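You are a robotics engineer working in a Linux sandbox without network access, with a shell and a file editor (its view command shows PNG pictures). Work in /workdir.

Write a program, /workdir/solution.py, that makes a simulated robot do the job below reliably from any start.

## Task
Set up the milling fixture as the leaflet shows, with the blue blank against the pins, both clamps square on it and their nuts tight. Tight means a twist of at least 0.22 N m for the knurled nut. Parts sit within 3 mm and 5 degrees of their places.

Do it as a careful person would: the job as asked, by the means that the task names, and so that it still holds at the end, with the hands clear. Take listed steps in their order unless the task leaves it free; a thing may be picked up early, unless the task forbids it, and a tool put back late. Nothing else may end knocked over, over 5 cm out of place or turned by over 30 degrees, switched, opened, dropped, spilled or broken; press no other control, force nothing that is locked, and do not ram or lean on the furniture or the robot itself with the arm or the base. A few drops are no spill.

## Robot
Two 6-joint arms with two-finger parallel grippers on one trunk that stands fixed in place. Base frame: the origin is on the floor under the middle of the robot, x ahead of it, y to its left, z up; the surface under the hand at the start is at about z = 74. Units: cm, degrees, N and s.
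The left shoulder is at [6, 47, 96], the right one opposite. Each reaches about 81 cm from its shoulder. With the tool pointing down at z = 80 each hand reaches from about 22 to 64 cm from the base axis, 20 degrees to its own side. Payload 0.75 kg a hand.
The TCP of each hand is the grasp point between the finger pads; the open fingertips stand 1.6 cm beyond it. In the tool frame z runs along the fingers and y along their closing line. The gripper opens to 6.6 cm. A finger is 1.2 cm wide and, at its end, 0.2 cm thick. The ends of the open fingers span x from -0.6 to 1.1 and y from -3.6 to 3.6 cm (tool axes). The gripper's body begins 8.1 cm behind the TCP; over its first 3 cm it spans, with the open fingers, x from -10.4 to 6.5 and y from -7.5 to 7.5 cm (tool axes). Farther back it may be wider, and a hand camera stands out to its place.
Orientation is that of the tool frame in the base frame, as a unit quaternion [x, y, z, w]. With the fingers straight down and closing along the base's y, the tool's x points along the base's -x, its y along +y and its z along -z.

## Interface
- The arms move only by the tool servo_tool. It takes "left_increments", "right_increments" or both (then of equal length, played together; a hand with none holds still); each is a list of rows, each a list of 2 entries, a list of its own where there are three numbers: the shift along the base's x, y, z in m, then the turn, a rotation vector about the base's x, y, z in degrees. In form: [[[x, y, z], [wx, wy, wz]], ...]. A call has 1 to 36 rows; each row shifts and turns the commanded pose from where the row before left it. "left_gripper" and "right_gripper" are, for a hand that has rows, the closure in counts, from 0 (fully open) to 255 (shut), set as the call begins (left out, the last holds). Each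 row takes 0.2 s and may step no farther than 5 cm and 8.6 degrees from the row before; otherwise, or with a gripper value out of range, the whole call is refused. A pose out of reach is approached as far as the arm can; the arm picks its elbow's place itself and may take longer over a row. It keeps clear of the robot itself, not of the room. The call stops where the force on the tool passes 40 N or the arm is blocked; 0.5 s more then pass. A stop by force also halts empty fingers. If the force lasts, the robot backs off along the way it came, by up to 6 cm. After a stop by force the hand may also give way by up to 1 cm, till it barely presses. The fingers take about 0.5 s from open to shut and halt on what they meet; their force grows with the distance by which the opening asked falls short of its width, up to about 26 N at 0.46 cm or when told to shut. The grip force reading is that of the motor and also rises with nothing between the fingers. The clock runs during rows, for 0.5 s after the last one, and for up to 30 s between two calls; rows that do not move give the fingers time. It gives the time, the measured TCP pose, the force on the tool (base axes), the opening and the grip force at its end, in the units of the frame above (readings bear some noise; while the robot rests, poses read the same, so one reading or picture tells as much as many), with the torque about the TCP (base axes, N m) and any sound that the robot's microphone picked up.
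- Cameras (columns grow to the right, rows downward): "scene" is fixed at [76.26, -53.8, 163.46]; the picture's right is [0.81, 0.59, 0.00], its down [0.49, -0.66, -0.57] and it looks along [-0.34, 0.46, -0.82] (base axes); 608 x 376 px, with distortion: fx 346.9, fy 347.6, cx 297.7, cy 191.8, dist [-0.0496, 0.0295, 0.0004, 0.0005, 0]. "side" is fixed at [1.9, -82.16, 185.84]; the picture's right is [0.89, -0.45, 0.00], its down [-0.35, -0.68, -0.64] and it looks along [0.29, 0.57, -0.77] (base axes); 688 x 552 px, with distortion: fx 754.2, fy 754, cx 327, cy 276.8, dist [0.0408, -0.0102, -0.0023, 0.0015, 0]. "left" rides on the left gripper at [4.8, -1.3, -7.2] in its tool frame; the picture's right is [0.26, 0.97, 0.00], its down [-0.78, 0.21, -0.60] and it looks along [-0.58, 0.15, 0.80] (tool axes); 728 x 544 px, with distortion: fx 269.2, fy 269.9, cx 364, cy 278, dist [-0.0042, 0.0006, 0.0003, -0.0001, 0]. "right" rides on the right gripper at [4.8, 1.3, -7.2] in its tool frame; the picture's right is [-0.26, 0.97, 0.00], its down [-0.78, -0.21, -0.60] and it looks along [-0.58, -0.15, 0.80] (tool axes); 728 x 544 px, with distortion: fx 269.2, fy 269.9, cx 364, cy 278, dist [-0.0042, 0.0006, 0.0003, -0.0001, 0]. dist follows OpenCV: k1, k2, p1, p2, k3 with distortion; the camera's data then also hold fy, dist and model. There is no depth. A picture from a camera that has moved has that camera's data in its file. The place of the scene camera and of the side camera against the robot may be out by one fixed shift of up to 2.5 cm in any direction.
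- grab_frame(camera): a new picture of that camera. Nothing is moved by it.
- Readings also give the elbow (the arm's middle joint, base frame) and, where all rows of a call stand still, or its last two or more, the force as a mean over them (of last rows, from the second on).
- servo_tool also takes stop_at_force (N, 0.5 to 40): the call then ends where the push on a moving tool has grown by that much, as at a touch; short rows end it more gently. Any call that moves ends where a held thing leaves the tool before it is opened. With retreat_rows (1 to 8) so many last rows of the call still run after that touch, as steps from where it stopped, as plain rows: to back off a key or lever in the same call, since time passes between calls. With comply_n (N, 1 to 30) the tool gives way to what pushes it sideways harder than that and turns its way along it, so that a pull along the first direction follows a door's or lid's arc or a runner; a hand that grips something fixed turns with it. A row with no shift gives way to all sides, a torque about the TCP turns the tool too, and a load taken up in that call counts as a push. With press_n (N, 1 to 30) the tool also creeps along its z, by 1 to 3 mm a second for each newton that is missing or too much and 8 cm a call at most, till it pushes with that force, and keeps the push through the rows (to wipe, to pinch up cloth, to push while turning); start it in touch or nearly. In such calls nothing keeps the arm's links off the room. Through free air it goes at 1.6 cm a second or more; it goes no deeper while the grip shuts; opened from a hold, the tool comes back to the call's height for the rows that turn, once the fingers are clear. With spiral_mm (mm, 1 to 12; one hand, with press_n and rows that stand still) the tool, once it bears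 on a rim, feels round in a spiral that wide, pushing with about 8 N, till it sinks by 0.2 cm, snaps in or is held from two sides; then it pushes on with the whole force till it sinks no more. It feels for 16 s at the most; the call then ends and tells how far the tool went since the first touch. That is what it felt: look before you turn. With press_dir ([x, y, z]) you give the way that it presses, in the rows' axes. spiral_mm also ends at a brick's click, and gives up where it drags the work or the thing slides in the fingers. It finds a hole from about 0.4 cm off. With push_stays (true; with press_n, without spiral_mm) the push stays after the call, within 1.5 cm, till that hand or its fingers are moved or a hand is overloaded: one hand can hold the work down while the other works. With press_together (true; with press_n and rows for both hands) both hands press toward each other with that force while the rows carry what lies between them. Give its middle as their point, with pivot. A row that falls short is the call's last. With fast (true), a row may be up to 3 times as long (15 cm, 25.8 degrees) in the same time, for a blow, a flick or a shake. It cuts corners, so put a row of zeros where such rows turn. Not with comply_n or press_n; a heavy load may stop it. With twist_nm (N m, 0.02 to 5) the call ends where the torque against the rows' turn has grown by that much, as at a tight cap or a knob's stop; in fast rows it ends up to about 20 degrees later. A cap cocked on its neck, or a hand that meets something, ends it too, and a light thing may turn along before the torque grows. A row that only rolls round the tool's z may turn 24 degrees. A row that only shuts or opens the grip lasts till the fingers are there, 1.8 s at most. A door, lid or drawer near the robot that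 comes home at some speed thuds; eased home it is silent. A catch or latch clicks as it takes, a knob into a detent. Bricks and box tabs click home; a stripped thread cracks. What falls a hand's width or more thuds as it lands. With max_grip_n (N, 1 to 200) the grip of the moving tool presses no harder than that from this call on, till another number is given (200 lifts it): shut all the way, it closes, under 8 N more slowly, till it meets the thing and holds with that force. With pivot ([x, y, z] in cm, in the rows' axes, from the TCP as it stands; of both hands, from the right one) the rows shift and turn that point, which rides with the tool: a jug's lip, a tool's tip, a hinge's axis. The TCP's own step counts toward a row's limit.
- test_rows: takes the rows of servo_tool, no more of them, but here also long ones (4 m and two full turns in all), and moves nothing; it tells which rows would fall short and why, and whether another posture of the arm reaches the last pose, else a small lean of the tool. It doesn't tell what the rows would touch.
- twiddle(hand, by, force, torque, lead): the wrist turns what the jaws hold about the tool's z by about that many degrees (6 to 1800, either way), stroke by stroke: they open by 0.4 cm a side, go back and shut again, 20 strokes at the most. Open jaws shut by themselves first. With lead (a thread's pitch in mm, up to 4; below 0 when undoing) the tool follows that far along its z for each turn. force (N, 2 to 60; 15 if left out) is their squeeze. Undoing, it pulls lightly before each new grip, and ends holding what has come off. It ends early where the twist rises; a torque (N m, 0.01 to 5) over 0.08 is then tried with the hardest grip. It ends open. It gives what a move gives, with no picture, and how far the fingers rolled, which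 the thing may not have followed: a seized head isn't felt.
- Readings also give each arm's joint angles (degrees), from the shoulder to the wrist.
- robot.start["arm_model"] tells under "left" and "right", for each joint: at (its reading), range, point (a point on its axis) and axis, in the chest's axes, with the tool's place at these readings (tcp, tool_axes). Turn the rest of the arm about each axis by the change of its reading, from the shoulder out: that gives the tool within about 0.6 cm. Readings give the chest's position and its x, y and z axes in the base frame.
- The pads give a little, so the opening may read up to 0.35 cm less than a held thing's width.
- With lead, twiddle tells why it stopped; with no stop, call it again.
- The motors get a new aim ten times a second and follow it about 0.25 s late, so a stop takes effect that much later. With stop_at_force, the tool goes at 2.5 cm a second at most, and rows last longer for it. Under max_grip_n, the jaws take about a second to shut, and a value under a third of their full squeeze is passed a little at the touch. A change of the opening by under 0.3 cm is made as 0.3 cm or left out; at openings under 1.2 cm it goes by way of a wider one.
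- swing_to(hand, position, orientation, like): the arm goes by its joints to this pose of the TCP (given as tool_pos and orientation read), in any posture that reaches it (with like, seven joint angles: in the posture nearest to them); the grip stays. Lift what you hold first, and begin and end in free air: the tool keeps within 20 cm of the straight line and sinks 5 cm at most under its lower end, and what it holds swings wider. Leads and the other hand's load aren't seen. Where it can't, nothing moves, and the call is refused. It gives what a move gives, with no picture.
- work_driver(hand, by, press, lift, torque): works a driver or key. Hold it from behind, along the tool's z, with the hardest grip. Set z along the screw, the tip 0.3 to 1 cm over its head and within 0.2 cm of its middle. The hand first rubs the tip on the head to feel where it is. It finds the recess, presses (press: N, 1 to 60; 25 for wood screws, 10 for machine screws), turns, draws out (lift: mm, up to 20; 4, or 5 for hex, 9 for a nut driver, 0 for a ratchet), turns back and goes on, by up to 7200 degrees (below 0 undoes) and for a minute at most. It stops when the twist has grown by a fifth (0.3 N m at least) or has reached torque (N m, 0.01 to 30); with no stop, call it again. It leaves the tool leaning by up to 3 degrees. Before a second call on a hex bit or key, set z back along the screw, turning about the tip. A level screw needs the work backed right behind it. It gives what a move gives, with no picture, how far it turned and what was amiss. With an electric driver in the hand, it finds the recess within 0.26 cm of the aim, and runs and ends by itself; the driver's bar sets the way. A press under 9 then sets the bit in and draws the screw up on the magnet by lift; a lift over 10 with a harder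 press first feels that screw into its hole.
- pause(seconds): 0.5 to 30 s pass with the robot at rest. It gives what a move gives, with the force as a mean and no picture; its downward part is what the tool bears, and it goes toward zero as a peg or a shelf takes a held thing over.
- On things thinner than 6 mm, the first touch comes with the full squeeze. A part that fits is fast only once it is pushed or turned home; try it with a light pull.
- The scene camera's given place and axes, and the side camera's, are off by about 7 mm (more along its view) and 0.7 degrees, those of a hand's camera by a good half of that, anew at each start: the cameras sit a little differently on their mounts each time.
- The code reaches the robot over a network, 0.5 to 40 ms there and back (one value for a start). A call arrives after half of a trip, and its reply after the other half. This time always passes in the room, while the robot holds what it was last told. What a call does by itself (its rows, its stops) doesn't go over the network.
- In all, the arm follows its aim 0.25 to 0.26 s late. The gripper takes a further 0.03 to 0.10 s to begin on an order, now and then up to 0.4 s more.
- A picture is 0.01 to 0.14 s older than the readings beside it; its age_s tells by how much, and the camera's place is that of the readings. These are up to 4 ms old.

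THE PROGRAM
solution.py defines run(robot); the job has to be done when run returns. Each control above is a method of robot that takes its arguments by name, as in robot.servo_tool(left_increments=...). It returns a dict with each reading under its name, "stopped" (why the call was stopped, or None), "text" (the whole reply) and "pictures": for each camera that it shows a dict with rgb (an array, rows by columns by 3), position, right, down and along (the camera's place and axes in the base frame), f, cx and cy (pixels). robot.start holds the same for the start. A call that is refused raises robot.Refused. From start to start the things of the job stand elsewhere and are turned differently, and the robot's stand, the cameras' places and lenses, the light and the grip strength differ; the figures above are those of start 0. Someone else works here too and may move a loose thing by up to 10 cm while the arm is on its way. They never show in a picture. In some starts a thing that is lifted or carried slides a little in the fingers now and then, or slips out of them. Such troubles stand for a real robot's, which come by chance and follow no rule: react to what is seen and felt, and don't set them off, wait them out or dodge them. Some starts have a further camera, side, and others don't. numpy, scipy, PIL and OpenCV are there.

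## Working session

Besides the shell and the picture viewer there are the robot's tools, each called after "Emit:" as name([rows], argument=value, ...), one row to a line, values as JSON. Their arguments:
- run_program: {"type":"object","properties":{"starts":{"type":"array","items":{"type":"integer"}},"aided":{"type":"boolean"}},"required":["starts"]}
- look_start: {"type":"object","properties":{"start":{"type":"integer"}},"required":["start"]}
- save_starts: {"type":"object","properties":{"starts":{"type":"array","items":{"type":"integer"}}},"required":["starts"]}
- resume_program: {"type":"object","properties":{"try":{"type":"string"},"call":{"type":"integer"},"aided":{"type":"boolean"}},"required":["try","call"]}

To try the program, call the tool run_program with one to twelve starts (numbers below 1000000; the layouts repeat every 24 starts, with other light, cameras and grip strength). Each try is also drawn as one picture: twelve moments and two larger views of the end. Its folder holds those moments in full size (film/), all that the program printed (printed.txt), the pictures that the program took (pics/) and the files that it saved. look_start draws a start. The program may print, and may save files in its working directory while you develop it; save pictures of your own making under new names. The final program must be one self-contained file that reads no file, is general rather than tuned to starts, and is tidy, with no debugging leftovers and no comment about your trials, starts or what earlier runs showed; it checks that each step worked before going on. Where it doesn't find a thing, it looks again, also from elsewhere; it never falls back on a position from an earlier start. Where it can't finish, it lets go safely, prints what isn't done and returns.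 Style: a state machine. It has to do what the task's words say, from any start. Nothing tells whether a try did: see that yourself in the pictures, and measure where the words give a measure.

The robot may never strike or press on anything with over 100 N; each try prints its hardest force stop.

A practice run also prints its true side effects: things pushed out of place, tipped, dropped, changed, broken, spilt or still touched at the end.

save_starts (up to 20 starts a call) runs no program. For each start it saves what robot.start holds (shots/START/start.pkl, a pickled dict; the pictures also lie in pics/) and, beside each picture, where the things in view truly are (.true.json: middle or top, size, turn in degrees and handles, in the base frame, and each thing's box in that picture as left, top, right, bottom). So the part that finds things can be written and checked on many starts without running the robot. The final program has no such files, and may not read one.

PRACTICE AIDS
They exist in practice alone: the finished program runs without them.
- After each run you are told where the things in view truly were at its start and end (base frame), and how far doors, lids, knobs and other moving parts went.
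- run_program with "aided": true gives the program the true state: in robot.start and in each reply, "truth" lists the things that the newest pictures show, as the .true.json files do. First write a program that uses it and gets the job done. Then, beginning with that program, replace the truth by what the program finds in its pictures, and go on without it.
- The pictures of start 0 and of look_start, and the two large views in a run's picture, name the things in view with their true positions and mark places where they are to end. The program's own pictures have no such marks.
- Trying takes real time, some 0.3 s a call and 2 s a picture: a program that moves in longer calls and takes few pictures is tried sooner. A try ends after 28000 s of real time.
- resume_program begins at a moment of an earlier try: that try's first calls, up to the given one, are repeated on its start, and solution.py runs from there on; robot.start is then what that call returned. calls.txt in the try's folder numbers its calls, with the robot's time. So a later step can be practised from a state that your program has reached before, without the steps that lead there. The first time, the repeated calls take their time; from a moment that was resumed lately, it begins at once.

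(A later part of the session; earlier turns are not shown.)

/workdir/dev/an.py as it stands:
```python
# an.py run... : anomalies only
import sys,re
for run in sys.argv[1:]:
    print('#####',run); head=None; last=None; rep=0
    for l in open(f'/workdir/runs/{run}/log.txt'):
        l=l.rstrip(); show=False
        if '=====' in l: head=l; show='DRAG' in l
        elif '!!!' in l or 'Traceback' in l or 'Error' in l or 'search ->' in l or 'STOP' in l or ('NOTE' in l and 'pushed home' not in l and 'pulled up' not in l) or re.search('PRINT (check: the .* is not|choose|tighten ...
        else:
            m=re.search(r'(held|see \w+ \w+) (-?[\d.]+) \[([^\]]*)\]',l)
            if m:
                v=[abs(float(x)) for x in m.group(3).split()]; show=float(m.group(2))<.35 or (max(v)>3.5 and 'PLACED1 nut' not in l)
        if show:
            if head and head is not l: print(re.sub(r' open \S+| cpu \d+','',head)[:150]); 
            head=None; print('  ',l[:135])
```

Emit:
run_program(starts=[64,65,66,67,68,69,70,71])

```text
start 64: the program ran to its end; ended at 1121 s after 664 calls; force stops 0; side effects: none; picture: runs/035_start64/film.png
truly, at the start (base frame, cm): rest button middle [62.8, 20.8, 75.3], turned -160.0 degrees; rest button middle [61.9, 8.2, 75.3], turned 47.0 degrees; rest button middle [33.3, 17.8, 75.3], turned -34.0 degrees; locating pin middle [37.9, 43.7, 76.6], turned -115.0 degrees; locating pin middle [26.7, 45.3, 74.7], turned -112.0 degrees; locating pin middle [38.3, 23.6, 75.8], turned 33.0 degrees; heel post middle [35.5, 27.3, 75.9], turned 41.0 degrees; heel post middle [28.3, 3.9, 75.9], turned 51.0 degrees; blued blank middle [60.0, -13.4, 74.6], turned 89.0 degrees; strap clamp middle [43.4, -9.0, 74.6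], turned 66.0 degrees; thick washer middle [31.8, -9.8, 75.9], turned -96.0 degrees; strap clamp middle [45.8, -19.8, 74.6], turned -100.0 degrees; thick washer middle [31.2, -15.8, 75.9], turned -96.0 degrees; knurled nut middle [42.7, -28.5, 74.8], turned -56.0 degrees; knurled nut middle [52.3, -28.2, 74.8], turned -40.0 degrees; washer board middle [31.5, -12.8, 75.0], turned -96.0 degrees
truly, at the end (base frame, cm): rest button middle [44.0, 6.0, 76.3], turned -163.0 degrees; rest button middle [42.0, 10.0, 76.3], turned 91.0 degrees; locating pin middle [40.0, 16.0, 76.8], turned -165.0 degrees; locating pin middle [40.0, 4.0, 76.8], turned 156.0 degrees; locating pin middle [42.0, 18.0, 76.8], turned 105.0 degrees; heel post middle [50.0, 14.0, 76.9], turned 132.0 degrees; heel post middle [50.0, 6.0, 76.9], turned 95.0 degrees; blued blank middle [42.6, 9.9, 78.2], turned 90.0 degrees; strap clamp middle [47.2, 13.9, 79.4], turned -90.0 degrees; thick washer middle [46.0, 14.0, 80.2], turned -52.0 degrees; strap clamp middle [47.2, 5.9, 79.4], turned -90.0 degrees; thick washer middle [46.0, 6.0, 80.2], turned -126.0 degrees; knurled nut middle [46.0, 14.0, 81.2], turned -140.0 degrees; knurled nut middle [46.0, 6.0, 81.2], turned -92.0 degrees; pin stand middle [36.0, 39.6, 75.1], turned -115.0 degrees; washer board middle [31.5, -12.7, 75.0], turned -96.0 degrees

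start 65: the program ran to its end; ended at 1034 s after 670 calls; force stops 0; side effects: none; picture: runs/035_start65/film.png
truly, at the start (base frame, cm): rest button middle [60.7, 11.8, 75.3], turned -177.0 degrees; rest button middle [60.5, 16.7, 75.3], turned -64.0 degrees; rest button middle [66.6, 18.3, 75.3], turned -3.0 degrees; locating pin middle [44.7, 44.4, 75.8], turned -172.0 degrees; locating pin middle [37.7, 35.9, 75.8], turned 124.0 degrees; locating pin middle [39.8, 21.9, 75.8], turned 63.0 degrees; heel post middle [32.7, 14.5, 75.9], turned -63.0 degrees; heel post middle [32.4, 11.0, 75.9], turned 126.0 degrees; blued blank middle [63.7, -22.8, 74.6], turned -103.0 degrees; strap clamp middle [61.7, -6.2, 74.6], turned 150.0 degrees; thick washer middle [36.3, -15.2, 75.9], turned -76.0 degrees; strap clamp middle [51.3, -18.0, 74.6], turned -92.0 degrees; thick washer middle [37.7, -21.0, 75.9], turned -76.0 degrees; knurled nut middle [38.5, -33.9, 74.8], turned 161.0 degrees; knurled nut middle [56.1, -38.4, 74.8], turned -8.0 degrees; washer board middle [37.0, -18.1, 75.0], turned -76.0 degrees
truly, at the end (base frame, cm): rest button middle [49.0, 9.0, 76.3], turned -177.0 degrees; rest button middle [47.0, 5.0, 76.3], turned -96.0 degrees; rest button middle [49.0, 1.0, 76.3], turned 11.0 degrees; locating pin middle [45.0, -1.0, 76.8], turned 105.0 degrees; locating pin middle [45.0, 11.0, 76.8], turned 105.0 degrees; locating pin middle [47.0, 13.0, 76.8], turned 87.0 degrees; heel post middle [55.0, 1.0, 76.9], turned -79.0 degrees; heel post middle [55.0, 9.0, 76.9], turned -160.0 degrees; blued blank middle [47.5, 4.8, 78.2], turned -90.0 degrees; strap clamp middle [52.2, 8.9, 79.4], turned -89.0 degrees;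 thick washer middle [51.0, 9.0, 80.2], turned -91.0 degrees; strap clamp middle [52.2, 0.9, 79.4], turned -89.0 degrees; thick washer middle [51.0, 1.0, 80.2], turned -18.0 degrees; knurled nut middle [51.0, 9.0, 81.2], turned 63.0 degrees; knurled nut middle [51.0, 1.0, 81.2], turned -67.0 degrees; pin stand middle [49.0, 32.0, 75.1], turned -90.0 degrees

start 66: the program ran to its end; ended at 985 s after 587 calls; force stops 0; side effects: none; picture: runs/035_start66/film.png
truly, at the start (base frame, cm): rest button middle [33.0, 8.4, 75.3], turned -64.0 degrees; rest button middle [60.2, 23.1, 75.3], turned -133.0 degrees; rest button middle [28.0, -9.4, 75.3], turned -84.0 degrees; locating pin middle [33.9, 32.1, 75.8], turned -160.0 degrees; locating pin middle [46.6, 15.6, 76.6], turned -92.0 degrees; locating pin middle [46.4, 11.1, 76.6], turned -92.0 degrees; heel post middle [59.1, 13.2, 75.9], turned 79.0 degrees; heel post middle [59.0, -6.4, 75.9], turned 100.0 degrees; blued blank middle [62.5, -44.1, 74.6], turned 158.0 degrees; strap clamp middle [41.3, -27.7, 74.6], turned 173.0 degrees; thick washer middle [32.2, -26.8, 75.9], turned -91.0 degrees; strap clamp middle [50.6, -32.3, 74.6], turned -59.0 degrees; thick washer middle [32.0, -32.8, 75.9], turned -91.0 degrees; knurled nut middle [31.0, -46.7, 74.8], turned -66.0 degrees; knurled nut middle [47.3, -53.0, 74.8], turned 135.0 degrees; pin stand middle [46.6, 15.6, 75.1], turned -92.0 degrees
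truly, at the end (base frame, cm): rest button middle [42.0, -10.0, 76.3], turned -80.0 degrees; rest button middle [44.0, -14.0, 76.3], turned -120.0 degrees; rest button middle [44.0, -6.0, 76.3], turned -163.0 degrees; locating pin middle [40.0, -16.0, 76.8], turned 105.0 degrees; locating pin middle [40.0, -4.0, 76.8], turned -165.0 degrees; locating pin middle [42.0, -1.9, 76.8], turned -96.0 degrees; heel post middle [50.0, -14.0, 76.9], turned -45.0 degrees; heel post middle [50.0, -6.0, 76.9], turned 159.0 degrees; blued blank middle [42.6, -10.1, 78.2], turned -91.0 degrees; strap clamp middle [47.2, -5.9, 79.4], turned -91.0 degrees; thick washer middle [46.0, -6.0, 80.2], turned -47.0 degrees; strap clamp middle [47.2, -14.0, 79.4], turned -89.0 degrees; thick washer middle [45.9, -14.1, 80.2], turned -60.0 degrees; knurled nut middle [46.0, -6.0, 81.2], turned -175.0 degrees; knurled nut middle [46.0, -14.0, 81.2], turned 129.0 degrees; washer board middle [32.1, -29.9, 75.0], turned -91.0 degrees

start 67: the program ran to its end; ended at 1232 s after 772 calls; force stops 0; side effects: none; picture: runs/035_start67/film.png
truly, at the start (base frame, cm): rest button middle [37.8, 5.8, 75.3], turned -32.0 degrees; rest button middle [31.7, -2.6, 75.3], turned -89.0 degrees; rest button middle [42.0, 14.5, 75.3], turned 7.0 degrees; locating pin middle [65.2, 30.8, 75.8], turned 52.0 degrees; locating pin middle [52.9, 38.1, 75.8], turned -31.0 degrees; locating pin middle [49.0, 22.5, 76.6], turned -90.0 degrees; heel post middle [59.5, 21.2, 75.9], turned -156.0 degrees; heel post middle [40.8, 38.2, 75.9], turned 178.0 degrees; blued blank middle [70.1, -27.7, 74.6], turned -50.0 degrees; strap clamp middle [54.6, -19.0, 74.6], turned 84.0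 degrees; thick washer middle [36.7, -23.6, 75.9], turned -59.0 degrees; strap clamp middle [54.4, -24.8, 74.6], turned -86.0 degrees; thick washer middle [39.8, -28.7, 75.9], turned -59.0 degrees; knurled nut middle [48.8, -33.1, 74.8], turned 23.0 degrees; knurled nut middle [60.0, -29.8, 74.8], turned 2.0 degrees; washer board middle [38.3, -26.2, 75.0], turned -59.0 degrees
truly, at the end (base frame, cm): rest button middle [49.0, 4.0, 76.3], turned -3.0 degrees; rest button middle [49.0, -4.0, 76.3], turned -136.0 degrees; rest button middle [47.0, 0.0, 76.3], turned 42.0 degrees; locating pin middle [45.0, 6.0, 76.8], turned 75.0 degrees; locating pin middle [45.0, -6.0, 76.8], turned -118.0 degrees; locating pin middle [47.0, 8.0, 76.8], turned -105.0 degrees; heel post middle [55.0, 4.0, 76.9], turned -169.0 degrees; heel post middle [55.0, -4.0, 76.9], turned 89.0 degrees; blued blank middle [47.6, -0.3, 78.2], turned 90.0 degrees; strap clamp middle [51.9, 4.0, 79.4], turned -90.0 degrees; thick washer middle [51.0, 3.9, 80.2], turned 45.0 degrees; strap clamp middle [52.1, -4.0, 79.4], turned -89.0 degrees; thick washer middle [51.0, -4.1, 80.2], turned -29.0 degrees; knurled nut middle [51.0, -4.0, 81.2], turned 51.0 degrees; knurled nut middle [51.0, 4.0, 81.2], turned -58.0 degrees; washer board middle [38.3, -26.2, 75.0], turned -59.0 degrees
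not done: a clamp has not kept its place

start 68: the program ran to its end; ended at 724 s after 330 calls; force stops 0; side effects: none; picture: runs/035_start68/film.png
truly, at the start (base frame, cm): rest button middle [48.1, 11.2, 74.7], turned -75.0 degrees; rest button middle [32.0, 26.8, 75.3], turned -164.0 degrees; rest button middle [61.6, -17.3, 75.3], turned 88.0 degrees; locating pin middle [49.3, 27.3, 75.8], turned 9.0 degrees; locating pin middle [38.2, 11.5, 76.6], turned -75.0 degrees; locating pin middle [28.8, 4.5, 74.7], turned 106.0 degrees; heel post middle [53.4, -10.0, 75.9], turned 102.0 degrees; heel post middle [28.1, -14.8, 75.9], turned 119.0 degrees; blued blank middle [65.2, -41.9, 74.6], turned -123.0 degrees; strap clamp middle [59.2, -25.8, 74.6], turned 146.0 degrees; thick washer middle [28.2, -38.2, 75.9], turned -107.0 degrees; strap clamp middle [41.0, -37.4, 74.6], turned -71.0 degrees; thick washer middle [26.5, -43.9, 75.9], turned -107.0 degrees; knurled nut middle [50.3, -52.0, 74.8], turned -87.0 degrees; knurled nut middle [42.2, -43.9, 74.8], turned 9.0 degrees; pin stand middle [38.2, 11.5, 75.1], turned -75.0 degrees
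truly, at the end (base frame, cm): rest button middle [39.0, -19.0, 76.3], turned -46.0 degrees; rest button middle [37.0, -15.0, 76.3], turned 75.0 degrees; rest button middle [39.0, -11.0, 76.3], turned 84.0 degrees; locating pin middle [49.3, 27.3, 75.8], turned 9.0 degrees; locating pin middle [38.2, 11.5, 76.6], turned -75.0 degrees; locating pin middle [28.8, 4.5, 74.7], turned 106.0 degrees; heel post middle [53.4, -10.0, 75.9], turned 102.0 degrees; heel post middle [28.1, -14.8, 75.9], turned 119.0 degrees; blued blank middle [65.2, -41.9, 74.6], turned -123.0 degrees; strap clamp middle [59.2, -25.8, 74.6], turned 146.0 degrees; thick washer middle [28.2, -38.2, 75.9], turned -107.0 degrees; strap clamp middle [41.0, -37.4, 74.6], turned -71.0 degrees; thick washer middle [26.5, -43.9, 75.9], turned -107.0 degrees; knurled nut middle [50.3, -52.0, 74.8], turned -87.0 degrees; knurled nut middle [42.2, -43.9, 74.8], turned 9.0 degrees; washer board middle [27.4, -41.0, 75.0], turned -107.0 degrees
not done: a button is not in its place

start 69: the program ran to its end; ended at 1193 s after 727 calls; force stops 0; side effects: none; picture: runs/035_start69/film.png
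truly, at the start (base frame, cm): rest button middle [30.5, 12.6, 75.3], turned 33.0 degrees; rest button middle [47.0, 48.5, 75.3], turned 118.0 degrees; rest button middle [58.9, 16.7, 75.3], turned -30.0 degrees; locating pin middle [34.3, 24.9, 75.8], turned -78.0 degrees; locating pin middle [28.5, 27.7, 75.8], turned -32.0 degrees; locating pin middle [53.9, 25.6, 75.8], turned 54.0 degrees; heel post middle [65.4, 25.3, 75.9], turned 43.0 degrees; heel post middle [61.0, 3.9, 75.9], turned 175.0 degrees; blued blank middle [67.1, -20.6, 74.6], turned 173.0 degrees; strap clamp middle [54.0, -9.7, 74.6], turned -19.0 degrees; thick washer middle [35.1, -15.8, 75.9], turned -115.0 degrees; strap clamp middle [45.6, -12.3, 74.6], turned 66.0 degrees; thick washer middle [32.5, -21.2, 75.9], turned -115.0 degrees; knurled nut middle [44.8, -22.7, 74.8], turned 82.0 degrees; knurled nut middle [38.0, -29.2, 74.8], turned 165.0 degrees; washer board middle [33.8, -18.5, 75.0], turned -115.0 degrees
truly, at the end (base frame, cm): rest button middle [44.0, 14.0, 76.3], turned 122.0 degrees; locating pin middle [42.0, 18.0, 76.8], turned 166.0 degrees; locating pin middle [40.0, 16.0, 76.8], turned 105.0 degrees; locating pin middle [40.0, 4.0, 76.8], turned 42.0 degrees; heel post middle [50.0, 6.0, 76.9], turned 35.0 degrees; heel post middle [50.0, 14.0, 76.9], turned 132.0 degrees; blued blank middle [42.6, 9.9, 78.2], turned -90.0 degrees; strap clamp middle [47.3, 13.9, 79.4], turned -90.0 degrees; thick washer middle [46.0, 14.0, 80.2], turned -70.0 degrees; strap clamp middle [47.4, 6.0, 79.4], turned -89.0 degrees; thick washer middle [46.0, 5.9, 80.2], turned 179.0 degrees; knurled nut middle [46.0, 14.0, 81.2], turned -12.0 degrees; knurled nut middle [46.0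, 6.0, 81.2], turned 90.0 degrees; pin stand middle [44.0, 37.0, 75.1], turned -90.0 degrees; washer board middle [33.8, -18.5, 75.0], turned -115.0 degrees

start 70: the program ran to its end; ended at 1101 s after 712 calls; force stops 0; side effects: none; picture: runs/035_start70/film.png
truly, at the start (base frame, cm): rest button middle [39.4, 2.0, 74.7], turned -86.0 degrees; rest button middle [37.6, 7.2, 75.3], turned 176.0 degrees; rest button middle [36.1, 20.4, 75.3], turned -157.0 degrees; locating pin middle [60.2, 24.7, 75.8], turned 47.0 degrees; locating pin middle [59.1, 16.0, 75.8], turned -155.0 degrees; locating pin middle [43.2, 17.1, 75.8], turned 17.0 degrees; heel post middle [52.0, 15.6, 75.9], turned -139.0 degrees; heel post middle [40.0, 14.6, 75.9], turned -1.0 degrees; blued blank middle [66.5, -28.8, 74.6], turned -88.0 degrees; strap clamp middle [51.8, -16.4, 74.6], turned 83.0 degrees; thick washer middle [39.5, -15.3, 75.9], turned -117.0 degrees; strap clamp middle [63.4, -16.0, 74.6], turned -103.0 degrees; thick washer middle [36.7, -20.7, 75.9], turned -117.0 degrees; knurled nut middle [56.8, -44.1, 74.8], turned 134.0 degrees; knurled nut middle [51.5, -22.9, 74.8], turned -171.0 degrees; washer board middle [38.1, -18.0, 75.0], turned -117.0 degrees
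truly, at the end (base frame, cm): rest button middle [49.0, 4.0, 76.3], turned -169.0 degrees; rest button middle [47.0, 0.0, 76.3], turned -114.0 degrees; locating pin middle [45.0, -6.0, 76.8], turned 33.0 degrees; locating pin middle [45.0, 6.0, 76.8], turned -107.0 degrees; locating pin middle [47.0, 8.0, 76.8], turned 45.0 degrees; heel post middle [55.0, 4.0, 76.9], turned -138.0 degrees; heel post middle [55.0, -4.0, 76.9], turned 16.0 degrees; blued blank middle [47.6, -0.3, 78.2], turned -90.0 degrees; strap clamp middle [52.2, 4.0, 79.4], turned -87.0 degrees; thick washer middle [51.0, 3.9, 80.2], turned -25.0 degrees; strap clamp middle [52.1, -4.0, 79.4], turned -89.0 degrees; thick washer middle [51.0, -4.1, 80.2], turned -42.0 degrees; knurled nut middle [51.0, -4.0, 81.2], turned 146.0 degrees; knurled nut middle [51.0, 4.0, 81.2], turned -157.0 degrees; pin stand middle [49.0, 27.0, 75.1], turned -90.0 degrees; washer board middle [38.1, -18.0, 75.0], turned -117.0 degrees

start 71: the program ran to its end; ended at 1229 s after 812 calls; force stops 0; side effects: none; picture: runs/035_start71/film.png
truly, at the start (base frame, cm): rest button middle [42.7, 36.2, 75.3], turned 44.0 degrees; rest button middle [43.0, 13.1, 75.3], turned -77.0 degrees; rest button middle [39.7, 25.6, 75.3], turned -116.0 degrees; locating pin middle [56.8, 40.7, 76.6], turned -98.0 degrees; locating pin middle [56.1, 36.3, 76.6], turned -98.0 degrees; locating pin middle [42.4, 19.0, 75.8], turned -135.0 degrees; heel post middle [68.9, 19.9, 75.9], turned 68.0 degrees; heel post middle [68.9, 14.5, 75.9], turned 104.0 degrees; blued blank middle [73.7, -23.6, 74.6], turned -81.0 degrees; strap clamp middle [60.7, -12.0, 74.6], turned 121.0 degrees; thick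 washer middle [49.2, -21.8, 75.9], turned -96.0 degrees; strap clamp middle [45.3, -12.5, 74.6], turned -94.0 degrees; thick washer middle [48.5, -27.8, 75.9], turned -96.0 degrees; knurled nut middle [39.9, -34.6, 74.8], turned 119.0 degrees; knurled nut middle [57.7, -22.7, 74.8], turned 120.0 degrees; washer board middle [48.9, -24.8, 75.0], turned -96.0 degrees
truly, at the end (base frame, cm): rest button middle [54.0, 1.0, 76.3], turned -32.0 degrees; rest button middle [54.0, 9.0, 76.3], turned -77.0 degrees; rest button middle [52.0, 5.0, 76.3], turned -176.0 degrees; locating pin middle [50.0, -1.0, 76.8], turned -165.0 degrees; locating pin middle [50.0, 11.0, 76.8], turned -75.0 degrees; locating pin middle [52.0, 13.0, 76.8], turned -165.0 degrees; heel post middle [60.0, 1.0, 76.9], turned 108.0 degrees; heel post middle [60.0, 9.0, 76.9], turned 59.0 degrees; blued blank middle [52.6, 4.9, 78.2], turned -90.0 degrees; strap clamp middle [57.2, 8.9, 79.4], turned -90.0 degrees; thick washer middle [56.0, 9.0, 80.2], turned -23.0 degrees; strap clamp middle [57.2, 1.1, 79.4], turned -86.0 degrees; thick washer middle [56.0, 0.9, 80.2], turned -34.0 degrees; knurled nut middle [56.0, 1.0, 81.2], turned 21.0 degrees; knurled nut middle [56.0, 9.0, 81.2], turned 112.0 degrees; washer board middle [48.9, -24.8, 75.0], turned -96.0 degrees
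```

```bash
cd /workdir; python3 dev/an.py 035_start6{4,5,6,7,9} 035_start7{0,1} | grep -v -e "search ->" -e DRAG | cut -c1-170; grep -h -e "PLACED3 clamp" -e "PLACED1 clamp" -e "pulled" runs/035_start{67,70,71}/log.txt | cut -c1-100
```

```text
##### 035_start64
##### 035_start65
##### 035_start66
[132 196] ===== 3 pin [46.58 11.17 76.69] left cost 1.1 pick [46.61 11.15 78.44] h-45 l18 drop [42.18 -1.94 78.94] h-45 l18 
   [141 210]  held 0.33 [-0.3  0.   1.9] [-0.3  0.9  0.1] trim [-0.2 -0.2 -0.5] w 1.24 [0.33, 0.32, 0.26, 0.33, 0.52, 0.51, 0.32, 0.21, 0.
##### 035_start67
[249 390] ===== 8 blank [36.59  6.43 74.52] left cost 1.0 pick [36.59  6.59 75.97] h-90 l25 drop [47.52 -0.41 79.56] h-90 l25 
   [270 426]  see PLACED1 blank 0.54 [ -5.7 -21.1   0. ] -2.9
   [277 440]  see PLACED3 blank 0.57 [-4.5  0.3  0. ] -3.1
   [277 440] !!! TROUBLE check the blank does not sit in its place
[279 442] ===== 8 blank [47.07 -0.54 78.12] right cost 1.2 pick [47.07 -0.54 79.53] h86 l18 drop [47.52 -0.57 79.53] h90 l18 
   [281 446]  see PICK blank 0.65 [-1.4 -8.7  3.3] 0.3 trim [ 0.1  0.1 -0. ]
[281 446] ===== 8 blank [46.93 -1.42 78.45] right cost 3.4 pick [46.98 -0.58 79.89] h87 l25 drop [47.53  0.27 79.56] h90 l25 
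   [305 479]  see PLACED1 blank 0.49 [-7.4  3.9  0. ] -5.9
   [311 489]  see PLACED3 blank 0.55 [-3.3 23.6  0. ] -8.5
   [311 489] !!! TROUBLE check the blank does not sit in its place
[313 491] ===== 8 blank [47.19  1.79 78.12] right cost 4.2 pick [47.08  1.09 79.3 ] h-99 l-18 drop [47.52 -1.29 79.3 ] h-90 l-18 
   [315 496]  see PICK blank 0.74 [-0.1  4.6  1.2] 1.1 trim [-0.  -0.6  0.3]
   [320 504]  held 0.89 [-2.2 -0.  -3.9] [0.2 6.2 0.3] trim [ 0.  -0.2  0.2] w 3.81
##### 035_start69
[90 134] ===== 1 button [59.01 17.23 75.4 ] left cost 1.1 pick [59.04 17.21 77.35] h-30 l18 drop [42.18 10.42 78.72] h-29 l18 
   [92 139]  see PICK button 0.01 [3.2 2.1 0.9] 0.0 trim [0. 0. 0.]
[277 410] ===== 8 blank [ 67.58 -20.02  74.67] right cost 6.0 pick [ 67.05 -19.96  76.09] h-7 l40 drop [29.   13.47 76.08] h90 l40 RELAY
   [286 429] !!! TROUBLE place stopped in row 12 (right hand): the held thing left the tool; the commanded pose is now the measured one
##### 035_start70
##### 035_start71
[364 574]  see PLACED1 clamp 0.76 [-2.1  0.5  0. ] -0.1
[370 584]  see PLACED3 clamp 0.57 [-1.9 -0.   0. ] -0.0
[390 610]  see PLACED1 clamp 0.72 [-1.  0.  0.] -0.1
[586 941]  NOTE pulled up 0.36 [50.7   3.83 82.7 ] h-38 l35 arc 142.5
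[762 1216]  NOTE pulled up 0.46 [50.79 -4.39 82.71] h50 l25 arc 142.5
[771 1228]  see PLACED3 clamp 0.63 [-3.   0.4  0. ] 0.5
[771 1228]  see PLACED3 clamp 0.62 [-0.8 -0.3  0. ] 0.6
[277 429]  see PLACED1 clamp 0.71 [ 0.2 -0.3  0. ] 0.1
[295 454]  see PLACED1 clamp 0.72 [-0.3  0.6  0. ] -0.1
[501 776]  NOTE pulled up 0.35 [51.09  3.78 82.73] h-38 l35 arc 142.5
[702 1084]  NOTE pulled up 0.3 [51.13 -4.61 82.78] h50 l30 arc 142.5
[711 1096]  see PLACED3 clamp 0.66 [ 0.2 -0.6  0. ] 2.9
[711 1096]  see PLACED3 clamp 0.66 [-0.8  0.   0. ] 0.7
[298 477]  see PLACED1 clamp 0.74 [ 0.  -0.7  0. ] -0.1
[328 533]  see PLACED1 clamp 0.76 [-1.  -0.3  0. ] -0.4
[558 878]  NOTE pulled up 0.48 [56.03  8.92 82.64] h-30 l25 arc 127.5
[802 1213]  NOTE pulled up 0.56 [55.82  1.06 82.57] h-36 l35 arc 82.5
[811 1224]  see PLACED3 clamp 0.59 [-0.2 -1.   0. ] -0.1
[811 1224]  see PLACED3 clamp 0.54 [-0.1 -0.5  0. ] 4.0
```

```bash
cd /workdir; grep -v -e aligned -e brought runs/035_start68/log.txt | cut -c1-165 | head -70
```

```text
[64 84] survey -> CHOOSE [ 40.08 -14.8   76.43] [('leaflet', 75.9, -9.9, 87.3), ('stand', 38.4, 11.7, 75.1), ('board', 27.4, -40.9, 74.9), ('blank', 65.5, -41.8, 74.
[64 84] ===== 0 button [ 61.68 -17.16  75.4 ] right cost 1.3 open 2.8/2.5 pick [ 61.72 -17.14  77.35] h30 l18 drop [ 39.12 -10.78  78.69] h30 l18  cpu 0
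[66 106]  see PICK button 0.70 [ 0.6  0.6 -1. ] 0.0 trim [0. 0. 0.]
[68 109]  took [-1.5  0.6 -0.3] w 1.25
[71 114]  held 0.55 [-1.4  0.2 -1. ] [ 0.1 -0.2 -0. ] trim [ 0.1  0.1 -0.1] w 1.25 
[76 118]  held 0.50 [-0.8  0.   0.8] [ 0.  -6.6 -0. ] trim [ 0.2  0.1 -0.2] w 1.25 
[77 121]  entered [1.9 1.  5.9] [ 0.5 -0.2 -0. ] F [-3.4 -3.5  2.3]
[80 123]  see PLACED1 button 0.43 [-0.  -0.1  1.1] 0.0
[80 123] ===== 1 button [32.17 27.07 75.29] left cost 2.3 open 2.8/2.5 pick [31.85 26.75 77.25] h45 l40 drop [ 36.97 -14.37  78.7 ] h-75 l40  cpu 0
[83 133]  see PICK button 0.79 [-0.7 -0.4  1.6] 0.0 trim [0. 0. 0.]
[85 136]  took [-1.1 -0.2  0.1] w 1.25
[88 144]  held 0.68 [-0.  -0.4  0.7] [ 0.1  0.2 -0.2] trim [ 0.2 -0.2 -0.3] w 1.25 
[91 147]  held 0.64 [ 0.1 -0.1 -0.3] [-0.  -0.8  0. ] trim [ 0.  -0.1 -0.3] w 1.25 
[92 148]  entered [-0.1 -0.1  3.9] [-0.1  0.2 -0. ] F [-4.4  6.8  1.6]
[95 150]  see PLACED1 button 0.56 [0.2 0.1 0.4] 0.0
[95 150] ===== 2 button [48.33 11.37 74.68] left cost 14.2 open 2.8/2.3 pick [48.78 11.48 75.72] h-166 l0 drop [28.82 -5.58 75.77] h-68 l0 RELAY cpu 3
[97 158]  see PICK button 0.68 [-1.6 -1.1 -1.3] 1.2 trim [0. 0. 0.]
[99 161]  took [ 0.2 -0.6 -1.2] w 1.25
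[102 169]  held 0.64 [ 1.4 -0.3 -1.9] [-0.   2.2  0.1] trim [0.1 0.4 0.1] w 1.25 
[107 175]  see CHECK button 0.74 [-0.2  0.6  0.1] -0.2 trim [0.1 0.4 0.1]
[107 175] ===== 2 button [28.99 -5.94 74.74] right cost 5.9 open 2.8/2.5 pick [28.45 -4.64 76.  ] h-68 l40 drop [ 37.98 -18.17  78.14] h150 l-50  cpu 3
[110 189]  see PICK button 0.64 [-0.  -0.7 -0.5] 0.1 trim [0. 0. 0.]
[112 192]  took [ 0.4 -0.1  0.4] w 1.25
[116 202]  held 0.39 [-0.8  0.3  0. ] [ 0.   0.1 -0. ] trim [0.4 0.  0.4] w 1.25 [0.39, 0.39]
[119 205]  held 0.45 [-5.2  0.1 -1.9] [-0.   8.8 -0.1] trim [ 0.4 -0.1  0.4] w 1.25 
[119 205]  entered [-0.6  0.3  6.2] [-4.9 -7.5 -0. ] F [-1.4 -4.   3. ]
[122 208]  see PLACED1 button 0.45 [-0.1  0.1  3. ] 0.0
[128 219]  see PLACED3 button 0.29 [0.1 0.  0.4] 0.0
[128 219]  see PLACED3 button 0.19 [ 0.1 -0.  10.7] 0.1
[128 219] PRINT check: the button is not where it was put
[128 219] check -> SEARCH
[175 281]  NOTE on top plate [] cpu 41
[182 323]  NOTE on top stand [] cpu 21
[182 323] !!! TROUBLE search no button is to be seen
[182 323] PRINT search: no button is to be seen
[184 355] recover -> CHOOSE
[184 355] choose -> SEARCH
[224 404]  NOTE on top plate [] cpu 39
[231 446]  NOTE on top stand [] cpu 20
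[231 446] !!! TROUBLE search no button is to be seen
[231 446] PRINT search: no button is to be seen
[233 478] recover -> CHOOSE
[233 478] choose -> SEARCH
[273 526]  NOTE on top plate [] cpu 39
[280 568]  NOTE on top stand [] cpu 21
[280 568] !!! TROUBLE search no button is to be seen
[280 568] PRINT search: no button is to be seen
[282 600] recover -> CHOOSE
[282 600] choose -> SEARCH
[322 648]  NOTE on top plate [] cpu 37
[329 690]  NOTE on top stand [] cpu 24
[329 690] !!! TROUBLE search no button is to be seen
[329 690] PRINT search: no button is to be seen
[329 690] PRINT not done: a button is not in its place
[329 690] PRINT not done: a pin is not in its place
[329 690] PRINT not done: a pin is not in its place
[329 690] PRINT not done: a pin is not in its place
[329 690] PRINT not done: a post is not in its place
[329 690] PRINT not done: a post is not in its place
[329 690] PRINT not done: a blank is not in its place
[329 690] PRINT not done: a clamp is not in its place
[329 690] PRINT not done: a clamp is not in its place
[329 690] PRINT not done: a washer is not in its place
[329 690] PRINT not done: a washer is not in its place
[329 690] PRINT not done: a nut is not in its place
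[329 690] PRINT not done: a nut is not in its place
[330 724] finish -> DONE
```

```bash
cd /workdir; cat dev/sheet.py; python3 dev/sheet.py 035_start68 116 128 4; cp /tmp/m.png /tmp/m1.png;  awk -F'[][ ]' '$2>=249 && $2<=345' runs/035_start67/log.txt | cut -c1-150; python3 dev/sheet.py 035_start67 255 311 4
```

```text
import sys,glob,cv2,numpy as np
# sheet.py run first_call last_call [cols] [scale]
run,a,b=sys.argv[1],int(sys.argv[2]),int(sys.argv[3]); cols=int(sys.argv[4]) if len(sys.argv)>4 else 6; sc=float(sys.argv[5]) if len(sys.argv)>5 else 4/cols
fs=[f for f in sorted(glob.glob(f'/workdir/runs/{run}/dbg_*.jpg')) if a<=int(f.split('dbg_')[1][:4])<=b]
ims=[cv2.resize(cv2.imread(f),(int(406*sc),int(406*sc)),interpolation=cv2.INTER_AREA) for f in fs]
while len(ims)%cols: ims.append(ims[0]*0)
cv2.imwrite('/tmp/m.png',np.vstack([np.hstack(ims[i:i+cols]) for i in range(0,len(ims),cols)])); print(len(fs))
7
[249 390]  see CHECK blank 0.95 [ 0.9 -0.7  0. ] -0.1 trim [0. 0. 0.]
[249 390] ===== 8 blank [36.59  6.43 74.52] left cost 1.0 open 5.2/4.9 pick [36.59  6.59 75.97] h-90 l25 drop [47.52 -0.41 79.56] h-90 l25  cpu 0
[252 400]  see PICK blank 0.95 [ 0.8 -1.  -0.3] -0.1 trim [0. 0. 0.]
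[254 403]  took [-1.4  2.2  0.1] w 3.75
[257 408]  held 0.87 [-0.2  0.  -0.3] [ 0.  -0.2  0.1] trim [-0.2 -0.1 -0.7] w 3.75 
[260 411]  aligned [ 1.5 -0.2  1.6] [-0.2 -0.2  0.2] F [ 3.9 -3.9 -3.8]
[261 412]  brought [ 0.8 -1.2  0.6] [-0.2  0.   0.2] F [-0.3  0.4  0.6]
[262 414]  brought [ 0.1 -0.8  0.3] [-0.2 -0.   0.3] F [ 1.9 -1.4  4.9]
[263 416]  brought [5.5 1.6 0.3] [-0.3 -0.2  0.4] F [ 9.  -6.8 -3.9]
[264 418]  brought [ 3.3 -7.3  7.4] [-1.7 -1.3 -0.3] F [ 11.5 -15.   -4.3]
[270 426]  see PLACED1 blank 0.54 [ -5.7 -21.1   0. ] -2.9
[274 437]  at [-2.8 -2.7 -7.5]
[277 440]  see PLACED3 blank 0.57 [-4.5  0.3  0. ] -3.1
[277 440] !!! TROUBLE check the blank does not sit in its place
[277 440] PRINT check: the blank does not sit in its place
[279 442] recover -> CHOOSE
[279 442] ===== 8 blank [47.07 -0.54 78.12] right cost 1.2 open 5.2/4.9 pick [47.07 -0.54 79.53] h86 l18 drop [47.52 -0.57 79.53] h90 l18  cpu 0
[281 446]  see PICK blank 0.65 [-1.4 -8.7  3.3] 0.3 trim [ 0.1  0.1 -0. ]
[281 446] ===== 8 blank [46.93 -1.42 78.45] right cost 3.4 open 5.2/4.9 pick [46.98 -0.58 79.89] h87 l25 drop [47.53  0.27 79.56] h90 l25  cpu 0
[283 450]  see PICK blank 0.64 [-0.4 -1.5  0.6] 0.1 trim [-0.2  0.1  0.3]
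[285 453]  took [-0.2  0.1  0.6] w 3.78
[288 457]  held 0.76 [-0.5 -0.1 -1.3] [0.7 5.2 1.4] trim [0. 0. 0.] w 3.78 
[291 461]  aligned [1.8 0.  0.4] [ 0.1 -0.  -0.4] F [ 7.2  5.4 -3.4]
[292 462]  brought [ 0.4 -1.3  0.3] [-0.2  0.3 -0.5] F [-4.7 -4.6  4.3]
[295 465]  brought [2.1 0.5 5.3] [ 0.3 -0.4 -0. ] F [-3.1 -5.3  7.3]
[296 467]  brought [ 8.1 -1.5  5.4] [ 0.5 -0.6 -0.2] F [ 7.6  3.7 -0.1]
[297 468]  brought [ 9.5 -4.   6.2] [ 0.4 -0.7 -0.9] F [-4.3 -7.9  5.2]
[298 470]  brought [10.2 -4.1  6.7] [ 0.4 -0.5 -1.2] F [-5.4 -8.5  4.6]
[299 472]  brought [10.1 -4.6  7. ] [ 0.4 -0.7 -1.2] F [-3.7 -6.2  6.1]
[305 479]  see PLACED1 blank 0.49 [-7.4  3.9  0. ] -5.9
[311 489]  see PLACED3 blank 0.55 [-3.3 23.6  0. ] -8.5
[311 489] !!! TROUBLE check the blank does not sit in its place
[311 489] PRINT check: the blank does not sit in its place
[313 491] recover -> CHOOSE
[313 491] ===== 8 blank [47.19  1.79 78.12] right cost 4.2 open 5.2/4.9 pick [47.08  1.09 79.3 ] h-99 l-18 drop [47.52 -1.29 79.3 ] h-90 l-18  cpu 0
[315 496]  see PICK blank 0.74 [-0.1  4.6  1.2] 1.1 trim [-0.  -0.6  0.3]
[317 500]  took [ 2.1  0.5 -0.4] w 3.81
[320 504]  held 0.89 [-2.2 -0.  -3.9] [0.2 6.2 0.3] trim [ 0.  -0.2  0.2] w 3.81 
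[322 507]  aligned [0.4 0.4 0.7] [ 0.1  0.1 -0. ] F [-1.6 -2.4 -3.2]
[323 508]  brought [1.2 1.1 0.5] [ 0.1 -0.2  0.1] F [ 0.6  0.5 -0.5]
[324 510]  brought [1.4 0.6 1. ] [ 0.1 -0.2 -0.1] F [6.1 6.2 2.8]
[325 512]  brought [ 5.1 -2.1  1.3] [ 0.2 -0.5 -0.4] F [ 8.9  8.7 -2.3]
[326 514]  brought [ 7.4 -8.   1.2] [-0.4  0.1 -0.6] F [ -8.4 -13.1   3.8]
[332 522]  see PLACED1 blank 0.90 [-0.8 -0.6  0. ] 0.3
[332 522] ===== 9 clamp [ 54.43 -19.43  74.54] right cost 4.5 open 3.8/3.8 pick [ 54.61 -19.45  75.74] h-6 l0 drop [34.   -5.82 75.72] h90 l0 RELAY cp
[334 528]  see PICK clamp 0.77 [-0.5 -0.1 -1. ] -0.0 trim [0. 0. 0.]
[337 532]  took [ 0.9 -0.6 -0.3] w 2.35
[340 538]  held 0.69 [ 0.2 -0.2 -0.6] [ 0.3 -0.5 -0.3] trim [0. 0. 0.] w 2.35 
[342 540]  aligned [ 0.4 -0.   0.5] [-0.1 -0.1  0.1] F [-2.4 -3.1 -1.4]
[343 542]  brought [-0.1 -0.3  3. ] [ 0.1 -0.2 -0. ] F [-0.4 -0.8  7.2]
10
```

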